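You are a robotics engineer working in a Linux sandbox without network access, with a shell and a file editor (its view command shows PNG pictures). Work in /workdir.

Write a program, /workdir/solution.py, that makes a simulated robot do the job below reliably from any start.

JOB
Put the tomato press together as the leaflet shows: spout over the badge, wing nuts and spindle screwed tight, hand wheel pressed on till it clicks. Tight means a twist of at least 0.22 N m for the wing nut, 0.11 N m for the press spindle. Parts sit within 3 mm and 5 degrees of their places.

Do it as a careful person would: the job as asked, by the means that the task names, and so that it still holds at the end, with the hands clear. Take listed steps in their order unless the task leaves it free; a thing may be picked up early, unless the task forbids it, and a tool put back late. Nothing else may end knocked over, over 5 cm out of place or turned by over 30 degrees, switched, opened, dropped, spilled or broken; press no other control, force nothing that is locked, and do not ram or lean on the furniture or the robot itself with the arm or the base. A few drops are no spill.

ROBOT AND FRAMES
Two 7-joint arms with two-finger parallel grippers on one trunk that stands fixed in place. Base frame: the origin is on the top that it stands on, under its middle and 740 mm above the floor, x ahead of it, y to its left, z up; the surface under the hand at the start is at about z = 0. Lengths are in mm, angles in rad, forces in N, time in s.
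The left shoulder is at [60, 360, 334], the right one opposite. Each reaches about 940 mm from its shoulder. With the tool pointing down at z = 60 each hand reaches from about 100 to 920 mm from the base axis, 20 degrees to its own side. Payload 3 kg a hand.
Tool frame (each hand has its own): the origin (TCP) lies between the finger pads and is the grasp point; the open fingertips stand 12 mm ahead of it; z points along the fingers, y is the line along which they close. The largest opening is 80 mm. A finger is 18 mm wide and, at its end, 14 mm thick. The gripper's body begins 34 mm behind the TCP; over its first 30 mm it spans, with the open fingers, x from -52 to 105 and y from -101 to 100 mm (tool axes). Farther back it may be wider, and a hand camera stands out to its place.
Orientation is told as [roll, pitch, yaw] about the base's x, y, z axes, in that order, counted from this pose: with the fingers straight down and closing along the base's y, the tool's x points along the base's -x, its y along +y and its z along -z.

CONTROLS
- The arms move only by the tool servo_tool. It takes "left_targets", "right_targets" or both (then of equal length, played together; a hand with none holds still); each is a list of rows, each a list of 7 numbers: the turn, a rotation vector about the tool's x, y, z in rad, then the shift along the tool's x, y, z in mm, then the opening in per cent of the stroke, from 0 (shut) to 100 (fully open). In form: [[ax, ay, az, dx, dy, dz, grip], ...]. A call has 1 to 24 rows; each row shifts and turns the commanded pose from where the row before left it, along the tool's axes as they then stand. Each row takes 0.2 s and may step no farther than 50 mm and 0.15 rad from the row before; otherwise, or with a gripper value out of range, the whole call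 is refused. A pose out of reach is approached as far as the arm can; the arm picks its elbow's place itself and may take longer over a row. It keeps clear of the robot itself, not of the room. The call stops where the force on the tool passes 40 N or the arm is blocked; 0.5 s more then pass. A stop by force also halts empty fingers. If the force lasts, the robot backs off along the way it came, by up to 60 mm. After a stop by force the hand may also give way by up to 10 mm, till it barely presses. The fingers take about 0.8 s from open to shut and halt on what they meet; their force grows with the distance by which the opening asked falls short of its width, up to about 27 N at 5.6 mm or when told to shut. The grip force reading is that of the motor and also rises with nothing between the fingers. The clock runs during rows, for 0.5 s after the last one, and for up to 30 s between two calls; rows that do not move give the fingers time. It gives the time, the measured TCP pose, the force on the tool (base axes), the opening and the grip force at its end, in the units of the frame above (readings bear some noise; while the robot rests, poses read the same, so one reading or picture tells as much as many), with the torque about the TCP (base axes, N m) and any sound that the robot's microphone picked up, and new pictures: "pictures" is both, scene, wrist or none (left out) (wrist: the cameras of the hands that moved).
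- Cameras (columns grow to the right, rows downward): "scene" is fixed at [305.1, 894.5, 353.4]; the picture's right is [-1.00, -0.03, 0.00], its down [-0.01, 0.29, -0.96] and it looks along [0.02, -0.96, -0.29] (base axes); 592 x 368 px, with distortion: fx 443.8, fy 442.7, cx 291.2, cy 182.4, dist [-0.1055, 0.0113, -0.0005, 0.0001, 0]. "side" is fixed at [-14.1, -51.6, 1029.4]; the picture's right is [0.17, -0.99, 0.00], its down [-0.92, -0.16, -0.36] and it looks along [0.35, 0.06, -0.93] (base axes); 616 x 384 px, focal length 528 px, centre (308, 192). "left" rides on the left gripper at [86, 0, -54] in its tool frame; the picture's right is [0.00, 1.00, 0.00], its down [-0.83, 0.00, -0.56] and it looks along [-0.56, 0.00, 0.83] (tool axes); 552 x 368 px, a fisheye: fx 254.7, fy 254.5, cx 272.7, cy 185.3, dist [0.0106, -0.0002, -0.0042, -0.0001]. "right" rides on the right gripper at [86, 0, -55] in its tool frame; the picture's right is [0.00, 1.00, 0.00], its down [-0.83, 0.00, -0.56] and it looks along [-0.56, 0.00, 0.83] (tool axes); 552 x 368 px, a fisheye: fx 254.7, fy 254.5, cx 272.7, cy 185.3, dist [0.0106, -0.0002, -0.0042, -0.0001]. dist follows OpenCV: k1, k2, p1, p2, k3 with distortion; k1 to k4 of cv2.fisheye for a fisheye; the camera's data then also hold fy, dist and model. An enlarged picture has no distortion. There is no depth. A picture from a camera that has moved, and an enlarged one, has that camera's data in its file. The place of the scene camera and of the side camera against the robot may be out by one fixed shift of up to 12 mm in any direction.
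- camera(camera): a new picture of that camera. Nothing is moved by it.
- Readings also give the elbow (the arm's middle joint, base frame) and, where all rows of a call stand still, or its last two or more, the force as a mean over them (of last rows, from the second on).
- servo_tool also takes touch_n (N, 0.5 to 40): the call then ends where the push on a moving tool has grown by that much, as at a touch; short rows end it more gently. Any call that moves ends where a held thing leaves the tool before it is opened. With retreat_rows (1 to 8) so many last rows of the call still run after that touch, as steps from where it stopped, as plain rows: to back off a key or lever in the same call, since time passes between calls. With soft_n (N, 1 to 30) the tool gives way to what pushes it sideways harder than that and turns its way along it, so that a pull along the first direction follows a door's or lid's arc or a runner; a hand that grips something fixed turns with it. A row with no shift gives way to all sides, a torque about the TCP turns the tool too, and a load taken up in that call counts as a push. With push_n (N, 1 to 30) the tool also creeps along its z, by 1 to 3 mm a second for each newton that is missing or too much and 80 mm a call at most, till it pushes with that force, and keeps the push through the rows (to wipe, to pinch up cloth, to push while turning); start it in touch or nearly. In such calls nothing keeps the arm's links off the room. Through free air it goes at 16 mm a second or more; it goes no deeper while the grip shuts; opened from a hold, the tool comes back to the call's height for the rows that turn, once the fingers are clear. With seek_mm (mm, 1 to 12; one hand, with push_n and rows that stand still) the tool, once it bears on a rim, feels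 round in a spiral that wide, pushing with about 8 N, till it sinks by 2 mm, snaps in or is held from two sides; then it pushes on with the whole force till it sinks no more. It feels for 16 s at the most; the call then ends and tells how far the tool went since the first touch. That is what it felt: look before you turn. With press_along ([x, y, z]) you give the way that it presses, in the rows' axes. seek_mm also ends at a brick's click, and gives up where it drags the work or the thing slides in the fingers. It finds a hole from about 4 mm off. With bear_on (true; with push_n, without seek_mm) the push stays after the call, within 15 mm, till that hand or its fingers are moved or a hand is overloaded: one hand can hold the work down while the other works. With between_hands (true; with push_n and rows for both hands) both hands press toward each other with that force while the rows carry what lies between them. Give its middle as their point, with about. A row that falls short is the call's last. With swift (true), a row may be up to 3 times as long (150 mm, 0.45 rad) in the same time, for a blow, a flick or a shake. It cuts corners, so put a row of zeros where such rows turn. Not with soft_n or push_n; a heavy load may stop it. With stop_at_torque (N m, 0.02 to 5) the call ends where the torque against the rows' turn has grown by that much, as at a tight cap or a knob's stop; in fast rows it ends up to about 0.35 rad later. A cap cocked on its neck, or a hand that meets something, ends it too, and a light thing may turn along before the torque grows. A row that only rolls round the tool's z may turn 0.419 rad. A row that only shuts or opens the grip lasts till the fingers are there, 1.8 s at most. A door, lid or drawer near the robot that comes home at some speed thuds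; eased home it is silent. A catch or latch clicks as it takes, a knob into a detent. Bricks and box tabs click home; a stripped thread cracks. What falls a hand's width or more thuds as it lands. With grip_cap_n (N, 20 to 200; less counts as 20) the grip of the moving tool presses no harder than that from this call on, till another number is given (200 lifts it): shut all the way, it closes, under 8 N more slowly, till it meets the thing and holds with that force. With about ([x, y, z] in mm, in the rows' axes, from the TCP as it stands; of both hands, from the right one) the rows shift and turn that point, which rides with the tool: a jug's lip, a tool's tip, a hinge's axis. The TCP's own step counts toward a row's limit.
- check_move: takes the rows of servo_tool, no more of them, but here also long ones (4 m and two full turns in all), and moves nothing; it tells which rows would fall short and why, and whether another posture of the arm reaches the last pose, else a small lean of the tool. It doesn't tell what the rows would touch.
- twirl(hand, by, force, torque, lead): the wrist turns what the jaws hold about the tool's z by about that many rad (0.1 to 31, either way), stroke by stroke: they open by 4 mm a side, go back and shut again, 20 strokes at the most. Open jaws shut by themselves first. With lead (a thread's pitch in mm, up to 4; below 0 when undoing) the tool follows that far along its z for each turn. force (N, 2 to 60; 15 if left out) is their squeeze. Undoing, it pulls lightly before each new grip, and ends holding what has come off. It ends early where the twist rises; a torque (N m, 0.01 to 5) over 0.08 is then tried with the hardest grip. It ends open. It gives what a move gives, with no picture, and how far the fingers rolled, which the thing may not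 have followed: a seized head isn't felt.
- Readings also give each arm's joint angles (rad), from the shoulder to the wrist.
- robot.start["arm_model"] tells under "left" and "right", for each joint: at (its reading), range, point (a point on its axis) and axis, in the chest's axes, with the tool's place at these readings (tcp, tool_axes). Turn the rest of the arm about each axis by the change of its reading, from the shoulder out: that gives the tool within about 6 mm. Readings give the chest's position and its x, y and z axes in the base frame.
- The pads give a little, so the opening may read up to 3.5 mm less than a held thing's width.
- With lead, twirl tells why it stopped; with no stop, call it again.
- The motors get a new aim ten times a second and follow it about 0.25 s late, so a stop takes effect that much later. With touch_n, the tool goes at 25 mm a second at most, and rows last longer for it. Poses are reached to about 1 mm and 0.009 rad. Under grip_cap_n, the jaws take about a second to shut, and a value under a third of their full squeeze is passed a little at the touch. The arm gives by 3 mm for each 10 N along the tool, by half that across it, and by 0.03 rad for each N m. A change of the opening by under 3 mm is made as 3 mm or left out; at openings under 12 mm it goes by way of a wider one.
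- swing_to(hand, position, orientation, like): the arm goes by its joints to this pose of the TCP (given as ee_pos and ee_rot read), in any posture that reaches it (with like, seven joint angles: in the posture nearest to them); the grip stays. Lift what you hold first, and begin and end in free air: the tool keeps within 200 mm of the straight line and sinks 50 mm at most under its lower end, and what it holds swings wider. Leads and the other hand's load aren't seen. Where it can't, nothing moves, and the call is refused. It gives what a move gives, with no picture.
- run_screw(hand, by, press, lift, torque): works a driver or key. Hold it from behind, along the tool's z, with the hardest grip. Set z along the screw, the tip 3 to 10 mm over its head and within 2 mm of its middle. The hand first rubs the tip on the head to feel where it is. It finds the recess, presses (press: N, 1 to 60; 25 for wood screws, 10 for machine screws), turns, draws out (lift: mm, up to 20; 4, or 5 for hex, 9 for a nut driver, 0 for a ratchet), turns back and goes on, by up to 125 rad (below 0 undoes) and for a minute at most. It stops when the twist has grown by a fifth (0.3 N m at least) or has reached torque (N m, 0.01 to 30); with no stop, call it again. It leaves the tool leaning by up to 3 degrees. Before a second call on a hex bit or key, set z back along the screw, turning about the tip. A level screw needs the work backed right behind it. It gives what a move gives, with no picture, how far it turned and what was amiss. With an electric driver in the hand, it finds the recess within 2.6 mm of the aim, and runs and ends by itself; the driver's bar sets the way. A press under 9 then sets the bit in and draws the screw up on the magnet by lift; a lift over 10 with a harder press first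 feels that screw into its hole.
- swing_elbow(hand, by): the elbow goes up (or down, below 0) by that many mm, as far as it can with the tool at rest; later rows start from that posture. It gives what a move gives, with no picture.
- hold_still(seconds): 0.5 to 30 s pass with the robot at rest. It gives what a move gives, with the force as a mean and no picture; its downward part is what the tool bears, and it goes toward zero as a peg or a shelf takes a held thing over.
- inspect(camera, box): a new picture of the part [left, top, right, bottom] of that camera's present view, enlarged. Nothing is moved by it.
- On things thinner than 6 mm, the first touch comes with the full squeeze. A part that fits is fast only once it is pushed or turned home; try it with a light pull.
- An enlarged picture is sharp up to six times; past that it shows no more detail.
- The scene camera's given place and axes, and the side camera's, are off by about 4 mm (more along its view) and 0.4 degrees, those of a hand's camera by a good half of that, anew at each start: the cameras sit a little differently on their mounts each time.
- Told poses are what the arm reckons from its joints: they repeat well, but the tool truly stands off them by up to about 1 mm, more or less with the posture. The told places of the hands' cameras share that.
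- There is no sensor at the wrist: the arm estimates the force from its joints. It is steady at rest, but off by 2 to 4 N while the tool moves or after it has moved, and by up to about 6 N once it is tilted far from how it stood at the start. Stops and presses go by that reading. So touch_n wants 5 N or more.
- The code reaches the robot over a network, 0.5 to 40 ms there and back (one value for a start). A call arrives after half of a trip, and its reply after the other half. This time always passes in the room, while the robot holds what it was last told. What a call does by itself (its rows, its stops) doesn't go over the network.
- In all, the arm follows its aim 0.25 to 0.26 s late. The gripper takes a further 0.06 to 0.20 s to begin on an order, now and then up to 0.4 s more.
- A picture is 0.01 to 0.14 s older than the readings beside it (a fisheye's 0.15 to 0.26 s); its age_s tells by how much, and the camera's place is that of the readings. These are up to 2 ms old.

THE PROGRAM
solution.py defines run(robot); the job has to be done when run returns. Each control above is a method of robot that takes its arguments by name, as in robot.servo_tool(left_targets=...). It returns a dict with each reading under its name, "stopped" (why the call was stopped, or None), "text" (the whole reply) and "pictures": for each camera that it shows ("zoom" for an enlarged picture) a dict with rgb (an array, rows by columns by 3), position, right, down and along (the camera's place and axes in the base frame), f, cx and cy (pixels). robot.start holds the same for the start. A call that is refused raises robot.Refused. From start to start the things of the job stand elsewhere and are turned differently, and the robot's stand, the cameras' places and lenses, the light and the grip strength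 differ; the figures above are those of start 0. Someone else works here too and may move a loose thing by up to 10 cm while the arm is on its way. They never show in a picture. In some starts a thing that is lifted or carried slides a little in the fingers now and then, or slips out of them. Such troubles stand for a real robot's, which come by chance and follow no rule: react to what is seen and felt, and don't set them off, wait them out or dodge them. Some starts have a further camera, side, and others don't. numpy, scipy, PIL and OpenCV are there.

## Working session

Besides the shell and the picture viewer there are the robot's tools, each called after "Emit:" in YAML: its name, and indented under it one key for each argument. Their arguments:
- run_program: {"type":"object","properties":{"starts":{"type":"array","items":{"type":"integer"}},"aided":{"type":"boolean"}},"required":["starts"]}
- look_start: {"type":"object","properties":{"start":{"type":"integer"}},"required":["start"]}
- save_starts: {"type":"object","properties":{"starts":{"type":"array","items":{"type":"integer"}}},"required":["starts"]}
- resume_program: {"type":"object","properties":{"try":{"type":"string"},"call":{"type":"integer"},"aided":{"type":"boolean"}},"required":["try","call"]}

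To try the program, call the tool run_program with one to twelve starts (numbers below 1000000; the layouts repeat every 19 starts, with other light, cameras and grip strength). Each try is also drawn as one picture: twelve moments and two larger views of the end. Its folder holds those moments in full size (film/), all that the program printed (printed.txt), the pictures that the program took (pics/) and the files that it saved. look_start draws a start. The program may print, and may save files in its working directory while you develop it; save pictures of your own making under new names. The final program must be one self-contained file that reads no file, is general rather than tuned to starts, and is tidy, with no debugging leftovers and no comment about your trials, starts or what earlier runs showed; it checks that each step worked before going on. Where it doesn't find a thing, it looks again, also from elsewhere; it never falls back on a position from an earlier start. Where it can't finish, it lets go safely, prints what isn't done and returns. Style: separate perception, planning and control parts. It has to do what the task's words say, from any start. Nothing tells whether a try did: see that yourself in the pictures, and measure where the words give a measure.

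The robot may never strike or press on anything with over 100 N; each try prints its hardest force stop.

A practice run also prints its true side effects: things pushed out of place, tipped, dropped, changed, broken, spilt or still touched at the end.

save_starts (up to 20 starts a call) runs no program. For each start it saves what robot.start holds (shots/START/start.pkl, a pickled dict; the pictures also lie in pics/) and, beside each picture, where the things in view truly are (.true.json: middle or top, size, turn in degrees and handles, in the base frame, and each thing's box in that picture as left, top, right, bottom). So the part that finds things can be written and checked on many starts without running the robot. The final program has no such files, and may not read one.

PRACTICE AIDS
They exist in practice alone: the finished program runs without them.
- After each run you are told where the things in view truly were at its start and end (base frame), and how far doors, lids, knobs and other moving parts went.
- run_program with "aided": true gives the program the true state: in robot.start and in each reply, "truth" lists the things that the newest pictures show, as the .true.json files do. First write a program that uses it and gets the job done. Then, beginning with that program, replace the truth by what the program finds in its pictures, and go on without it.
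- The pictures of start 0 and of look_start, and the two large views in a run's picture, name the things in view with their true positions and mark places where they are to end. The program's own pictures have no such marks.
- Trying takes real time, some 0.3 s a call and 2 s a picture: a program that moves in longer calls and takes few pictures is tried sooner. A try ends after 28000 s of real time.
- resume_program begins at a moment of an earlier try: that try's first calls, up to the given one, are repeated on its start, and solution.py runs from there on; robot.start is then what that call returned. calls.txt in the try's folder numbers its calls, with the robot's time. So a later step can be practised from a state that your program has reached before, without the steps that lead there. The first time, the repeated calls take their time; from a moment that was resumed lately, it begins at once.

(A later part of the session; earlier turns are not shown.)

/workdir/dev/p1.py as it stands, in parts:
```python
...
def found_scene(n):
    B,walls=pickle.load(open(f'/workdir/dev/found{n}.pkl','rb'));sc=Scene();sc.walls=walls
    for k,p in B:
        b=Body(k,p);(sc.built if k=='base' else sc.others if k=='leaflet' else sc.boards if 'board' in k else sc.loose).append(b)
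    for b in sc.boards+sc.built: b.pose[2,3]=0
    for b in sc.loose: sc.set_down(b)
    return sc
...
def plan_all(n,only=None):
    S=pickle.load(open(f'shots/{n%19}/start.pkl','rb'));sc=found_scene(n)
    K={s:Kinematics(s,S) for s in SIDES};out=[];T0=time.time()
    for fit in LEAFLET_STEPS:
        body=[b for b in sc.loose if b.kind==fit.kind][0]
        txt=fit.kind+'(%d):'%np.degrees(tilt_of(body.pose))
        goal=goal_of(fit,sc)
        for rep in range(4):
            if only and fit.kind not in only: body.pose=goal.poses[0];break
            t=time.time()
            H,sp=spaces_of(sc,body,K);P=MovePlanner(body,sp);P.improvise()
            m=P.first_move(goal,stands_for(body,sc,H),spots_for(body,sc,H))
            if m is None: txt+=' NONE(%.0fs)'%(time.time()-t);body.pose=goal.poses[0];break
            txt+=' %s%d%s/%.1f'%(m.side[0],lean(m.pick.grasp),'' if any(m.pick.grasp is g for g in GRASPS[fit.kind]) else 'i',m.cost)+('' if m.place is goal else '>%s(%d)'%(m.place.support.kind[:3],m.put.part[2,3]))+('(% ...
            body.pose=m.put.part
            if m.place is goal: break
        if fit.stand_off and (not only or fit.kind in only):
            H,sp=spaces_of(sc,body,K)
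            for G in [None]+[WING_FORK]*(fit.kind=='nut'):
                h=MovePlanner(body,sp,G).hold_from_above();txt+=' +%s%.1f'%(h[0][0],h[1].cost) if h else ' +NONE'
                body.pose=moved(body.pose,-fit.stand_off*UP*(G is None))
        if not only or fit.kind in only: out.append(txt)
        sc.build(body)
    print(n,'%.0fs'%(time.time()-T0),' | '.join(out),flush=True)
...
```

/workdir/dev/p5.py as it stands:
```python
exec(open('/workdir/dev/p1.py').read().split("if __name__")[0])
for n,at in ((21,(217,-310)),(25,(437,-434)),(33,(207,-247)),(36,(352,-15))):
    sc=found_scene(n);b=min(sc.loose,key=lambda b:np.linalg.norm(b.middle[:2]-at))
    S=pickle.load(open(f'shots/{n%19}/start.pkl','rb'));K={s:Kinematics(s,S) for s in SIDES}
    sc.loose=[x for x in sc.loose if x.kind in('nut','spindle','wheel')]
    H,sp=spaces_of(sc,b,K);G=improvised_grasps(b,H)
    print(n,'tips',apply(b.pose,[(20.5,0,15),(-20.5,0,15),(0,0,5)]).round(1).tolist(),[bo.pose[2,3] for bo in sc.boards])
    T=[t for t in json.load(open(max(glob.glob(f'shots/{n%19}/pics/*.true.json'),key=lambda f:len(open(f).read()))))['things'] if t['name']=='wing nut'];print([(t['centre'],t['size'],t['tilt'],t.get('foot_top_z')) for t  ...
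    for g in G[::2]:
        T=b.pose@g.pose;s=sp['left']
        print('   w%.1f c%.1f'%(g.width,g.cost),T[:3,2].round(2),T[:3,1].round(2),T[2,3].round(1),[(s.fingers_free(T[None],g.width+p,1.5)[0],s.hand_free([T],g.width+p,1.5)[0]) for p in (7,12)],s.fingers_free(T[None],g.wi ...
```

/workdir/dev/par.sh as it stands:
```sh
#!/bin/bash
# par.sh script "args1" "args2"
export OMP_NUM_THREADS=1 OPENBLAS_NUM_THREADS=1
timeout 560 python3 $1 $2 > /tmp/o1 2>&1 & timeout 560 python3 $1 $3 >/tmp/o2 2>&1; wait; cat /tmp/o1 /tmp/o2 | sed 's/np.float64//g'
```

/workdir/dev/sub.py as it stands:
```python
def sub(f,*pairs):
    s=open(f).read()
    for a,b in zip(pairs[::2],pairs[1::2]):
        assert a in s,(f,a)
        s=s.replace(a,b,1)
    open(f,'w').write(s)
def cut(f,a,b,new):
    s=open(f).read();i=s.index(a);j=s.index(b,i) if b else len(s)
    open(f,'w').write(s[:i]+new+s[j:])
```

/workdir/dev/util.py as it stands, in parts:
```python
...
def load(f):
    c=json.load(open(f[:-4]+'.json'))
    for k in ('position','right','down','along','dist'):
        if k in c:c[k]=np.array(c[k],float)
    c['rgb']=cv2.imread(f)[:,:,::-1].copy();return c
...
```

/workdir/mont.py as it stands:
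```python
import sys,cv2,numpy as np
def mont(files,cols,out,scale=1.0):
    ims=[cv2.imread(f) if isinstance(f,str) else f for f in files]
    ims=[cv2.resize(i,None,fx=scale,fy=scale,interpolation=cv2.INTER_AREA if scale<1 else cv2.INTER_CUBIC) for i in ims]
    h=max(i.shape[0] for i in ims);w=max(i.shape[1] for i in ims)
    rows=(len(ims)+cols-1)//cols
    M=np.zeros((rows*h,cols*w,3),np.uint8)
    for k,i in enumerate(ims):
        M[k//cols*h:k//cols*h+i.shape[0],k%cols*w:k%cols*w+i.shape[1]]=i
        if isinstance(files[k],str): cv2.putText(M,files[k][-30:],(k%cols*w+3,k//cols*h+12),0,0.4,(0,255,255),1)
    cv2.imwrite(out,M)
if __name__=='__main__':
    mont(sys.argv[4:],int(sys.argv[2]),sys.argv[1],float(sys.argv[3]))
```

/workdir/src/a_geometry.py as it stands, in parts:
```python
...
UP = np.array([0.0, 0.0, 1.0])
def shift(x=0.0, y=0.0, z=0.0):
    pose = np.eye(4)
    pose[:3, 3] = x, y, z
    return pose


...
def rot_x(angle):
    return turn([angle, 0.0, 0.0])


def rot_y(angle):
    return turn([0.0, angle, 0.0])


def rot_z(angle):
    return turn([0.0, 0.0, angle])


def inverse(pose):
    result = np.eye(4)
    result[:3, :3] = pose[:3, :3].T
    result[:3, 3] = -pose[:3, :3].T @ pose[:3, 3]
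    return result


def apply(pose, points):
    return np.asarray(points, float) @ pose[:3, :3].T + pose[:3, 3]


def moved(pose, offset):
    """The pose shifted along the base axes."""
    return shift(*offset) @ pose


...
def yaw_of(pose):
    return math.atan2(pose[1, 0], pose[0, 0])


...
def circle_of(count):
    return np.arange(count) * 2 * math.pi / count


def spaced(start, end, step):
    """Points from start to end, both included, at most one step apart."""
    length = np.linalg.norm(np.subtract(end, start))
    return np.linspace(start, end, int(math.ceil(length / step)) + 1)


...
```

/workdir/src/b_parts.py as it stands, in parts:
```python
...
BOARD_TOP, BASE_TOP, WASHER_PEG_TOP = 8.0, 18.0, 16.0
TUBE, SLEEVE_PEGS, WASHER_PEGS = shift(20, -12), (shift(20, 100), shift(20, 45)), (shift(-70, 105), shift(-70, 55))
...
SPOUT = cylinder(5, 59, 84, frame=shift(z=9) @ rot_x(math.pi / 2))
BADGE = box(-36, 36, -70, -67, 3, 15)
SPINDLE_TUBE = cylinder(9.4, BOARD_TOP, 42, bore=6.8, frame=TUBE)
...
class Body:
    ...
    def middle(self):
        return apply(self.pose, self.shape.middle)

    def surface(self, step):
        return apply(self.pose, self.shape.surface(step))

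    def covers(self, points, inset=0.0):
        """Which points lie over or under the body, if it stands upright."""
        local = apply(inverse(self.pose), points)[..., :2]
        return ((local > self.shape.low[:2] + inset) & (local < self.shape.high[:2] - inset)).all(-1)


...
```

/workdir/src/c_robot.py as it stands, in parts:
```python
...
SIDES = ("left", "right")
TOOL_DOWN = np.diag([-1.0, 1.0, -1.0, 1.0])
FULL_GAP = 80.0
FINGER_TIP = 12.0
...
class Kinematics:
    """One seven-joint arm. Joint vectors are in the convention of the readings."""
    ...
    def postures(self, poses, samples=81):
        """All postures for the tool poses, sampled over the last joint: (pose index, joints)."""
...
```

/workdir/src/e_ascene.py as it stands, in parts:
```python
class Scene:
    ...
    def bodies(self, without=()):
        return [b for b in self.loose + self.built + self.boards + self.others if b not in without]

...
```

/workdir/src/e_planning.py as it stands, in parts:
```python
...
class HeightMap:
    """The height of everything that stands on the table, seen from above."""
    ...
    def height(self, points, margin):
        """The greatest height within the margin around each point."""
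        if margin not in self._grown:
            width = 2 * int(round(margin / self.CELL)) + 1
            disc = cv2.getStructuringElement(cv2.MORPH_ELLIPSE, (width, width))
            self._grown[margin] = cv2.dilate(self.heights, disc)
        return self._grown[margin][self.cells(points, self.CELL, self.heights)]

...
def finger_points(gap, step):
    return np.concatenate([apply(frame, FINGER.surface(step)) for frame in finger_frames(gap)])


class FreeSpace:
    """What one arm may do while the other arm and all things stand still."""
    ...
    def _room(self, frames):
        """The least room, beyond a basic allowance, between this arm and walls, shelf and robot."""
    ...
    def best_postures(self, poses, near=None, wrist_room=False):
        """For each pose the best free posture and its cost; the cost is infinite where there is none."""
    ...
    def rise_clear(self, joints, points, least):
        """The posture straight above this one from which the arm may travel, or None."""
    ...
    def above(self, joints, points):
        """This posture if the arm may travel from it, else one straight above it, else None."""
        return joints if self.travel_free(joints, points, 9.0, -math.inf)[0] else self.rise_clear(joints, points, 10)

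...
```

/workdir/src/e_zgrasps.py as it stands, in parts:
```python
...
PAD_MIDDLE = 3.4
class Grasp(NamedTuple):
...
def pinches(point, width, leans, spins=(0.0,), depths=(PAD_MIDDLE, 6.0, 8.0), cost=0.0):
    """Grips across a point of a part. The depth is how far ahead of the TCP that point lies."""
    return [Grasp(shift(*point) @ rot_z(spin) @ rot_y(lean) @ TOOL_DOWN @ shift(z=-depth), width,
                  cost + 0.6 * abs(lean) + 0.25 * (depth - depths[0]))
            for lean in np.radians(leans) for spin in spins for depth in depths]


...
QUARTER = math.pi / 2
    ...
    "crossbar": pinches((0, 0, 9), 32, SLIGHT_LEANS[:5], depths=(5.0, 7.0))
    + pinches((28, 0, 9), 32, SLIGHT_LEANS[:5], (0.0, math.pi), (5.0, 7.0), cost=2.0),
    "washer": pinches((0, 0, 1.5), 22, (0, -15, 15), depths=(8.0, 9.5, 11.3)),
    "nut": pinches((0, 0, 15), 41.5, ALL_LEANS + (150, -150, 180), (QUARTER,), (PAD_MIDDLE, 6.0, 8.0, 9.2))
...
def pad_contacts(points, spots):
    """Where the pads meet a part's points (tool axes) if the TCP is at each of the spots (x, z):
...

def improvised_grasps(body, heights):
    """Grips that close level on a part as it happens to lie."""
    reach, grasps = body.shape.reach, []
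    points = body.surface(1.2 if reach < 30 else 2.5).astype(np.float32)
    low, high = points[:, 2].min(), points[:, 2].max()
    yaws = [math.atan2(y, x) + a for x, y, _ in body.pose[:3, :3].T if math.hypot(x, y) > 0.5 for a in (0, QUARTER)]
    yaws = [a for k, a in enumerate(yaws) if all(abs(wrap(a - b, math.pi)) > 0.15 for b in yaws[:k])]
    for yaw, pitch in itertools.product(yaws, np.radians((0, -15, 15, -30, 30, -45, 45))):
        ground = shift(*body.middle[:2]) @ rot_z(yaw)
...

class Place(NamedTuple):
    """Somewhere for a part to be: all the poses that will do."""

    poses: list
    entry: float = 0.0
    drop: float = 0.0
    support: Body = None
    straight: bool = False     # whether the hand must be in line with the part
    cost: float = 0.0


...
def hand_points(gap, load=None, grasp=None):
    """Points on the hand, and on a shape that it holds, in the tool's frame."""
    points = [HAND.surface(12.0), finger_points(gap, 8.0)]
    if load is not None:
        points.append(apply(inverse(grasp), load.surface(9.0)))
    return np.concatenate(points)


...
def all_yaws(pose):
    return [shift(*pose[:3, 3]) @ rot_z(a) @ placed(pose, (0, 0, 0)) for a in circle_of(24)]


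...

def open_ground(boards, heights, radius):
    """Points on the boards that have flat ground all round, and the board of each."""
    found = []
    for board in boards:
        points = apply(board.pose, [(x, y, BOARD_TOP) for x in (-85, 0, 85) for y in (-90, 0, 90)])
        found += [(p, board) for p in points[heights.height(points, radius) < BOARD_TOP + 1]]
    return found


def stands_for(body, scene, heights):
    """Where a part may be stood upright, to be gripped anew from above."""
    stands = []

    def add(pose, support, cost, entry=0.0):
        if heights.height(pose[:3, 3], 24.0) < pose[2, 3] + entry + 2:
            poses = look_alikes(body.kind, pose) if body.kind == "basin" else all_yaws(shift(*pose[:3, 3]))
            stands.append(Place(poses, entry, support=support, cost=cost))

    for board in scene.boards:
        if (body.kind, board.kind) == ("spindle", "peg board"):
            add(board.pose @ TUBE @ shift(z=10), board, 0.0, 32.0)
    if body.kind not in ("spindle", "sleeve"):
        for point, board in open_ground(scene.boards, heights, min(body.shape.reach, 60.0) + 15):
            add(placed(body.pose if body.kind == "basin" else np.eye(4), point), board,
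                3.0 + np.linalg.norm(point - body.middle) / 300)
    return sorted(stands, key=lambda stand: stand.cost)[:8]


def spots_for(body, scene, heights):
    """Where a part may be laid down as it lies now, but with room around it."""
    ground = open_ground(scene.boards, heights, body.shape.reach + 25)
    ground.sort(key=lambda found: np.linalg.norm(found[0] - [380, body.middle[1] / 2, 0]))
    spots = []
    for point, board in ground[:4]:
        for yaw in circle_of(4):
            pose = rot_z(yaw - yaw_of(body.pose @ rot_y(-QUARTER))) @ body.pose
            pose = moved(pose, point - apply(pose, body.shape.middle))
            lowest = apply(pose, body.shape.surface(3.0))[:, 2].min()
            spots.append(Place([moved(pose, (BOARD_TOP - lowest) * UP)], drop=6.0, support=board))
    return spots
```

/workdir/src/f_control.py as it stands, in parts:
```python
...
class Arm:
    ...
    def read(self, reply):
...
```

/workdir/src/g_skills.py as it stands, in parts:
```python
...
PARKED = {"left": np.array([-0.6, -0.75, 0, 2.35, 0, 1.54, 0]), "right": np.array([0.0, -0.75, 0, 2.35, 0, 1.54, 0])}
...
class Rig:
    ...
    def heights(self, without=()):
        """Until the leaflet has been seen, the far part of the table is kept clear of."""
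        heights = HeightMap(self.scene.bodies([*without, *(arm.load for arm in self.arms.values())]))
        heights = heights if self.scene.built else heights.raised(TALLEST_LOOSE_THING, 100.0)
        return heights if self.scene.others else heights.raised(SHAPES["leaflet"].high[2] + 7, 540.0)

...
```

```bash
cd /workdir && cat > /tmp/e.py <<'EOF'
exec(open('dev/sub.py').read())
f='src/e_zgrasps.py'
cut(f,'def improvised_grasps','class Place','''def closing_frames(body):
    """Frames whose y axes are the lines worth closing along: the part's own axes, and those made level."""
    frames = []
    for x, y, z in body.pose[:3, :3].T:
        if abs(z) < 0.6:
            across = shift(*body.middle[:2]) @ rot_z(math.atan2(y, x) - QUARTER)
            frames += [across @ rot_x(roll) for roll in spaced(0.0, math.asin(z), 0.12)[:3] if roll == 0 or abs(roll) > 0.04]
    return frames


def improvised_grasps(body, heights):
    """Grips on a part as it happens to lie, for which the fingertips have room."""
    reach, grasps = body.shape.reach, []
    points = body.surface(1.2 if reach < 30 else 2.5).astype(np.float32)
    tips = finger_points(0.02, 3.0)
    tips = tips[tips[:, 2] > FINGER_TIP - 1]
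    for ground, pitch in itertools.product(closing_frames(body), np.radians((0, -15, 15, -30, 30, -45, 45))):
        frame, across = ground @ rot_y(pitch) @ TOOL_DOWN, min(reach / 2, 40.0)
        levels = apply(inverse(ground), points)[:, 2]
        levels = spaced(max(levels.min() + 9, levels.max() - 22), max(levels.max() + 6, levels.min() + 18), 0.7)
        spots = apply(inverse(frame) @ ground, [(u + 5 * math.sin(pitch), 0, level)
                                                for u in np.linspace(-across, across, 11) for level in levels])
        local = apply(inverse(frame), points).astype(np.float32)
        first, second, margin, skew = pad_contacts(local, spots[:, ::2].astype(np.float32))
        spots[:, 1], widths = (first + second) / 2, second - first
        off_middle = np.linalg.norm((apply(frame, spots + (0, 0, PAD_MIDDLE)) - body.middle)[:, :2], axis=1)
        costs = 1.0 + 0.6 * abs(pitch) + 0.9 * np.maximum(0, 4.5 - margin) + 6 * skew + 0.06 * off_middle
        valid = np.flatnonzero((margin > 1.0) & (skew < 0.3) & (widths > 2.5) & (widths < FULL_GAP - 8))
        for play in (-0.5, 3.5):
            spread = np.sign(tips[:, 1:2]) * (0, 1, 0) * (widths[valid, None, None] / 2 + play)
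            ends = apply(frame, spots[valid, None] + tips + spread)
            valid = valid[(ends[..., 2] > heights.height(ends, 1.5) + 0.8).all(1)]
        kept = []
        for k in valid[np.argsort(costs[valid])]:
            if len(kept) < 2 and all(np.linalg.norm(spots[k] - spots[other]) > 3 for other in kept):
                kept.append(k)
        grasps += [Grasp(inverse(body.pose) @ frame @ shift(*spots[k]) @ rot_z(spin), widths[k], costs[k])
                   for k in kept for spin in (0, math.pi)]
    return grasps


''')
sub(f,'''(0.0, math.pi), (5.0, 7.0), cost=2.0),''','''(0.0, math.pi), (5.0, 7.0), cost=2.0)
    + pinches((0, 0, 21), 27.8, (0,), (QUARTER,), (9.9,), cost=4.0),''')
cut(f,'def stands_for','def spots_for','''def stands_for(body, scene, heights):
    """Where a part may be stood upright, to be gripped anew from above."""
    if body.kind == "spindle":
        return [Place(all_yaws(shift(*apply(board.pose @ TUBE, (0, 0, 10)))), 32.0, support=board)
                for board in scene.boards if board.kind == "peg board"]
    stands = []
    for point, board in [] if body.kind == "sleeve" else open_ground(scene.boards, heights, min(body.shape.reach, 60.0) + 15):
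        poses, cost = all_yaws(shift(*point)), 3.0 + np.linalg.norm(point - body.middle) / 300
        groups = [[pose] for pose in poses[::3]] if body.kind == "basin" else [poses]
        stands += [Place(group, support=board, cost=cost) for group in groups
                   if body.kind != "basin" or heights.height(apply(group[0], SPOUT_END), 12.0) < BOARD_TOP + 1]
    return sorted(stands, key=lambda stand: stand.cost)[:12]


''')
sub('src/b_parts.py','''BADGE = box''','''SPOUT_END = (0, -82, 9)
BADGE = box''')
EOF
python3 /tmp/e.py; sed -i 's/P=MovePlanner(body,sp);P.improvise()/P=MovePlanner(body,sp);(tilt_of(body.pose)>.05) and P.improvise()/' dev/p1.py; python3 dev/p5.py | sed 's/np.True_/T/g;s/np.False_/F/g;s/np.float64//g' | grep -v '^\[' | head -60; dev/par.sh dev/p1.py "21 25 33 36 nut" "30 32 35 basin crossbar nut"
```

```text
21 tips [[225.9, -291.7, 10.1], [217.2, -331.8, 11.0], [211.8, -309.6, 10.8]] [(0.0), (0.0)]
   w41.3 c3.3 [-0. -0. -1.] [0.21 0.98 0.  ] 21.5 [(T, T), (T, T)] True
   w41.3 c3.6 [-0. -0. -1.] [0.21 0.98 0.  ] 21.5 [(T, T), (T, T)] True
   w41.3 c3.9 [ 0.25 -0.05 -0.97] [0.21 0.98 0.  ] 22.9 [(T, T), (T, T)] True
   w41.2 c4.3 [ 0.25 -0.05 -0.97] [0.21 0.98 0.  ] 22.9 [(T, T), (T, T)] True
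   w41.3 c3.7 [-0.25  0.05 -0.97] [0.21 0.98 0.  ] 22.9 [(T, T), (T, T)] True
   w41.3 c4.1 [-0.25  0.05 -0.97] [0.21 0.98 0.  ] 22.9 [(T, T), (T, T)] True
   w41.3 c4.5 [ 0.49 -0.11 -0.87] [0.21 0.98 0.  ] 24.3 [(T, T), (T, T)] True
   w41.0 c4.9 [ 0.49 -0.11 -0.87] [0.21 0.98 0.  ] 24.3 [(T, T), (T, T)] True
   w41.3 c4.2 [-0.49  0.11 -0.87] [0.21 0.98 0.  ] 24.3 [(T, T), (T, T)] True
   w41.3 c4.6 [ 0.69 -0.15 -0.71] [0.21 0.98 0.  ] 24.3 [(T, F), (T, F)] True
   w41.1 c5.0 [ 0.69 -0.15 -0.71] [0.21 0.98 0.  ] 24.3 [(T, F), (T, F)] True
   w41.3 c4.4 [-0.69  0.15 -0.71] [0.21 0.98 0.  ] 24.3 [(T, T), (T, T)] True
   w41.2 c4.7 [-0.69  0.15 -0.71] [0.21 0.98 0.  ] 24.3 [(T, T), (T, T)] True
   w20.3 c4.8 [-0. -0. -1.] [ 0.98 -0.21  0.  ] 21.5 [(T, T), (T, T)] True
   w20.3 c4.9 [-0. -0. -1.] [ 0.98 -0.21  0.  ] 21.5 [(T, T), (T, T)] True
   w10.7 c1.5 [-0.05 -0.25 -0.97] [ 0.98 -0.21  0.  ] 25.0 [(T, T), (T, T)] True
   w20.2 c5.4 [-0.05 -0.25 -0.97] [ 0.98 -0.21  0.  ] 22.9 [(T, T), (T, T)] True
   w10.8 c1.5 [ 0.05  0.25 -0.97] [ 0.98 -0.21  0.  ] 25.0 [(T, T), (T, T)] True
   w20.3 c4.9 [ 0.05  0.25 -0.97] [ 0.98 -0.21  0.  ] 22.9 [(T, T), (T, T)] True
   w10.7 c1.6 [-0.11 -0.49 -0.87] [ 0.98 -0.21  0.  ] 25.0 [(T, T), (T, T)] True
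   w20.2 c6.3 [-0.11 -0.49 -0.87] [ 0.98 -0.21  0.  ] 24.3 [(T, F), (T, F)] True
   w10.7 c1.6 [ 0.11  0.49 -0.87] [ 0.98 -0.21  0.  ] 24.3 [(T, T), (T, T)] True
   w20.2 c5.7 [ 0.11  0.49 -0.87] [ 0.98 -0.21  0.  ] 24.3 [(T, T), (T, T)] True
   w10.7 c1.8 [-0.15 -0.69 -0.71] [ 0.98 -0.21  0.  ] 25.0 [(T, F), (T, F)] True
   w10.7 c1.8 [ 0.15  0.69 -0.71] [ 0.98 -0.21  0.  ] 25.0 [(T, T), (T, T)] True
25 tips [[419.1, -424.4, 10.2], [458.4, -435.8, 8.7], [436.0, -439.7, 9.0]] [(0.0), (0.0)]
   w20.6 c5.0 [-0.  0. -1.] [ 0.28  0.96 -0.  ] 21.2 [(T, T), (T, T)] True
   w20.7 c5.1 [-0.  0. -1.] [ 0.28  0.96 -0.  ] 21.2 [(T, T), (T, T)] True
   w10.9 c2.9 [ 0.25 -0.07 -0.97] [ 0.28  0.96 -0.  ] 23.2 [(T, T), (T, T)] True
   w20.6 c5.7 [ 0.25 -0.07 -0.97] [ 0.28  0.96 -0.  ] 23.2 [(T, T), (T, T)] True
   w20.2 c4.8 [ 0.01  0.05 -1.  ] [0.28 0.96 0.05] 20.5 [(T, T), (T, T)] True
   w20.2 c4.9 [ 0.01  0.05 -1.  ] [0.28 0.96 0.05] 20.5 [(T, T), (T, T)] True
   w10.5 c1.5 [ 0.26 -0.02 -0.96] [0.28 0.96 0.05] 23.0 [(T, T), (T, T)] True
   w20.2 c5.5 [ 0.26 -0.02 -0.96] [0.28 0.96 0.05] 22.5 [(T, T), (T, T)] True
   w20.2 c5.7 [ 0.49 -0.1  -0.86] [0.28 0.96 0.05] 23.2 [(T, T), (T, T)] True
33 tips [[187.3, -251.0, 5.5], [224.4, -235.0, 12.9], [209.9, -252.1, 8.4]] [(0.0), (0.0)]
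   w41.4 c3.8 [ 0.08  0.04 -1.  ] [-0.91 -0.39 -0.09] 19.3 [(T, T), (T, T)] True
   w41.4 c4.0 [ 0.08  0.04 -1.  ] [-0.91 -0.39 -0.09] 19.3 [(T, T), (T, T)] True
   w41.2 c5.0 [-0.13  0.49 -0.86] [-0.91 -0.39 -0.09] 22.1 [(T, T), (T, T)] True
   w41.2 c5.0 [-0.22  0.67 -0.7 ] [-0.91 -0.39 -0.09] 22.1 [(T, F), (T, F)] True
   w41.2 c2.9 [ 0.17  0.07 -0.98] [-0.9  -0.39 -0.18] 19.9 [(T, T), (T, T)] True
   w41.2 c3.1 [ 0.17  0.07 -0.98] [-0.9  -0.39 -0.18] 19.9 [(T, T), (T, T)] True
   w41.1 c4.2 [ 0.06  0.31 -0.95] [-0.9  -0.39 -0.18] 21.9 [(T, T), (T, T)] True
   w41.2 c4.3 [ 0.06  0.31 -0.95] [-0.9  -0.39 -0.18] 21.9 [(T, T), (T, T)] True
   w41.2 c3.8 [ 0.26 -0.17 -0.95] [-0.9  -0.39 -0.18] 21.9 [(T, T), (T, T)] True
   w41.2 c4.0 [ 0.26 -0.17 -0.95] [-0.9  -0.39 -0.18] 21.9 [(T, T), (T, T)] True
   w41.2 c4.2 [-0.05  0.52 -0.85] [-0.9  -0.39 -0.18] 22.6 [(T, T), (F, F)] True
   w41.0 c4.3 [-0.05  0.52 -0.85] [-0.9  -0.39 -0.18] 22.6 [(T, T), (F, F)] True
   w41.2 c3.9 [ 0.34 -0.4  -0.85] [-0.9  -0.39 -0.18] 22.6 [(T, T), (F, F)] True
   w41.2 c4.2 [ 0.34 -0.4  -0.85] [-0.9  -0.39 -0.18] 22.6 [(T, T), (F, F)] True
   w41.2 c4.2 [-0.16  0.7  -0.7 ] [-0.9  -0.39 -0.18] 22.6 [(T, F), (F, F)] True
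   w41.1 c4.3 [-0.16  0.7  -0.7 ] [-0.9  -0.39 -0.18] 22.6 [(T, F), (F, F)] True
   w41.2 c4.4 [ 0.4 -0.6 -0.7] [-0.9  -0.39 -0.18] 22.6 [(T, T), (F, F)] True
   w41.2 c4.5 [ 0.4 -0.6 -0.7] [-0.9  -0.39 -0.18] 22.6 [(T, T), (F, F)] True
   w11.1 c4.1 [ 0. -0. -1.] [-0.41  0.91  0.  ] 22.8 [(T, T), (T, T)] True
   w11.1 c4.3 [ 0. -0. -1.] [-0.41  0.91  0.  ] 22.8 [(T, T), (T, T)] True
   w20.6 c5.8 [ 0.24  0.11 -0.97] [-0.41  0.91  0.  ] 22.8 [(T, T), (T, T)] True
   w11.0 c3.3 [-0.24 -0.11 -0.97] [-0.41  0.91  0.  ] 22.8 [(T, T), (T, T)] True
   w20.7 c5.5 [-0.24 -0.11 -0.97] [-0.41  0.91  0.  ] 22.8 [(T, T), (T, T)] True
21 2s nut(91): l77i/5.6 +r1.1 +l0.8 | nut(92): r77i/7.7 +l2.0 +l2.6
25 4s nut(82): r38i/3.1 +l1.4 +l2.6 | nut(87): r90i/4.0>peg(15) r87i/2.2 +l0.4 +r2.8
33 3s nut(121): r152i/3.4>peg(20) r92i/2.8 +l2.9 +r0.3 | nut(84): l55i/6.8 +r4.4 +r1.6
36 2s nut(93): l94i/3.3 +r2.2 +r2.0 | nut(84): NONE(0s) +r3.1 +l0.3
30 8s basin(0): NONE(5s) | crossbar(0): r0/0.5 | nut(90): l90i/5.8 +NONE +r6.1 | nut(91): l91i/6.1 +r0.4 +l2.3
32 8s basin(0): l0/1.4 | crossbar(26): l71i/7.1 | nut(95): l90i/5.1>peg(17) l96i/6.1 +r0.9 +l1.4 | nut(95): l95i/6.4 +r2.0 +l0.6
35 6s basin(0): l0/1.2 | crossbar(20): r10i/3.5 | nut(130): r130i/3.2>peg(23) r100i/2.9 +l2.6 +r0.2 | nut(86): l71i/2.5 +r2.5 +l3.2
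```

```bash
cd /workdir && cat > /tmp/e.py <<'EOF'
exec(open('dev/sub.py').read())
f='src/e_zgrasps.py'
cut(f,'def open_ground',None,'''def board_points(scene):
    """Points spread over the boards, and the board of each."""
    return [(point, board) for board in scene.boards
            for point in apply(board.pose, [(x, y, BOARD_TOP) for x in (-75, 0, 75) for y in (-80, 0, 80)])]


def has_room(shape, pose, heights, margin):
    """Whether there is nothing higher than a board under and around a part at this pose."""
    return heights.height(apply(pose, shape.surface(9.0)), margin).max() < BOARD_TOP + 1


def stands_for(body, scene, heights):
    """Where a part may be stood upright, to be gripped anew from above."""
    if body.kind == "spindle":
        return [Place(all_yaws(shift(*apply(board.pose @ TUBE, (0, 0, 10)))), 32.0, support=board)
                for board in scene.boards if board.kind == "peg board"]
    here = [(np.r_[body.pose[:2, 3], BOARD_TOP], board) for board in scene.boards if board.covers(body.middle, 35.0)]
    stands = []
    for point, board in [] if body.kind == "sleeve" else here + board_points(scene):
        poses = [pose for pose in all_yaws(shift(*point)) if has_room(body.shape, pose, heights, 12.0)]
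        groups = [[pose] for pose in poses[::2]] if body.kind == "basin" else [poses]
        stands += [Place(group, support=board, cost=3.0 + np.linalg.norm(point - body.middle) / 300)
                   for group in groups if group]
    return sorted(stands, key=lambda stand: stand.cost)[:14]


def spots_for(body, scene, heights):
    """Where a part may be laid down as it lies now, but with room around it."""
    spots = []
    for point, board in sorted(board_points(scene), key=lambda found: np.linalg.norm(found[0] - [380, body.middle[1] / 2, 0])):
        for yaw in circle_of(4):
            pose = rot_z(yaw - yaw_of(body.pose @ rot_y(-QUARTER))) @ body.pose
            pose = moved(pose, point - apply(pose, body.shape.middle))
            pose = moved(pose, (BOARD_TOP - apply(pose, body.shape.surface(3.0))[:, 2].min()) * UP)
            if has_room(body.shape, pose, heights, 27.0):
                spots.append(Place([pose], drop=6.0, support=board))
    return spots[:20]
''')
sub('src/b_parts.py','''SPOUT_END = (0, -82, 9)
''','')
EOF
python3 /tmp/e.py; dev/par.sh dev/p2.py "nut 36" "basin 30" | cut -c1-300; cat > /tmp/t.py <<'EOF'
exec(open('/workdir/dev/p1.py').read().split("if __name__")[0])
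n=30;S=pickle.load(open(f'shots/{n%19}/start.pkl','rb'));K={s:Kinematics(s,S) for s in SIDES};sc=found_scene(n)
sc.loose=[];H=HeightMap(sc.bodies());sp={s:FreeSpace(H,sc.walls,K[s],K[o],PARKED[o]) for s,o in zip(SIDES,SIDES[::-1])}
p=apply(sc.built[0].pose,(82,0,173));print(p)
poses=[shift(*p)@rot_z(a)@TOOL_DOWN for a in circle_of(12)]
for s in SIDES:
    q,c=sp[s].best_postures(poses);print(s,c.round(1))
    i,J=K[s].postures(poses);r=sp[s]._room(K[s].frames(J));print([r[i==k].max().round() if (i==k).any() else None for k in range(12)])
    print([sp[s].rise_clear(x,hand_points(50),45) is not None for x in q]);print(q[np.argmin(c)])
EOF
python3 /tmp/t.py | sed 's/np.float64//g'
```

```text
36 [352.2 -15.7   9. ] z-row [-0.    0.99  0.1 ] low 0.0 ground [0.] stands [('peg', 8), ('peg', 8), ('peg', 7), ('peg', 8), ('peg', 7), ('dry', 7), ('dry', 8), ('dry', 7), ('dry', 7), ('dry', 8), ('dry', 7), ('dry', 8), ('dry', 8), ('dry', 7)] 28 goal [323.  29. 155.] near [('base', array([-24., 12
30 [351.3 450.2  21. ] z-row [0. 0. 1.] low 8.0 ground [8.] stands [('dry', 8), ('dry', 8), ('dry', 8), ('dry', 8), ('dry', 8), ('dry', 8), ('dry', 8), ('dry', 8), ('dry', 8), ('dry', 8), ('dry', 8), ('dry', 8), ('dry', 8), ('dry', 8)] 0 goal [198. 116.  18.] near [('drum', array([  23., -129.,   20
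    2 0 10.0 1 ['l'] [(0, ''), (0, ''), (1, 'l'), (0, '')]
    6 0 10.0 1 ['l'] [(1, 'r'), (0, ''), (0, ''), (1, 'l')]
    13 15 10.0 1 [] [(0, ''), (0, ''), (1, ''), (1, '')]
    14 15 10.0 1 [] [(0, ''), (1, ''), (1, ''), (1, '')]
    15 15 10.0 1 [] [(0, ''), (1, ''), (1, ''), (1, '')]
    16 15 10.0 1 [] [(0, ''), (1, ''), (1, ''), (0, '')]
    21 0 10.0 1 ['l'] [(0, ''), (0, ''), (1, 'l'), (1, 'l')]
    22 0 10.0 1 ['l'] [(1, 'r'), (1, 'l'), (1, 'l'), (1, 'l')]
    23 0 10.0 1 ['l'] [(0, ''), (1, 'l'), (1, 'l'), (0, '')]
    26 0 10.0 1 ['l'] [(1, 'r'), (0, ''), (0, ''), (0, '')]
[192.763 197.738 173.   ]
left [inf inf inf inf inf inf inf inf inf inf inf inf]
[None, None, None, None, None, None, None, None, None, None, None, None]
[False, False, False, False, False, False, False, False, False, False, False, False]
[0. 0. 0. 0. 0. 0. 0.]
right [inf inf inf 1.3 1.3 1.3 inf inf inf 1.3 inf inf]
[(1.0), (-23.0), (-20.0), (8.0), (9.0), (9.0), (1.0), (-23.0), (-20.0), (8.0), (-1.0), (3.0)]
[False, False, False, False, True, True, False, False, False, False, False, False]
[ 0.707  0.362  0.643  2.119 -0.316  0.754 -1.065]
```

```bash
cd /workdir && ls shots/*/pics/*side.png | wc -l; python3 - <<'EOF'
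import glob,json,collections
c=collections.Counter()
for f in glob.glob('shots/*/pics/*.true.json'):
    for t in json.load(open(f))['things']: c[t['name']]+=1
print(c)
EOF
python3 mont.py v/a.jpg 3 0.8 $(ls shots/*/pics/*side.png | head -9)
```

```text
19
Counter({'column sleeve': 152, 'washer': 152, 'wing nut': 152, 'press base': 76, 'juice basin': 76, 'draining disc': 76, 'pierced drum': 76, 'pressing plate': 76, 'thrust button': 76, 'press crossbar': 76, 'press spindle': 76, 'hand wheel': 76, 'press leaflet': 76})
```

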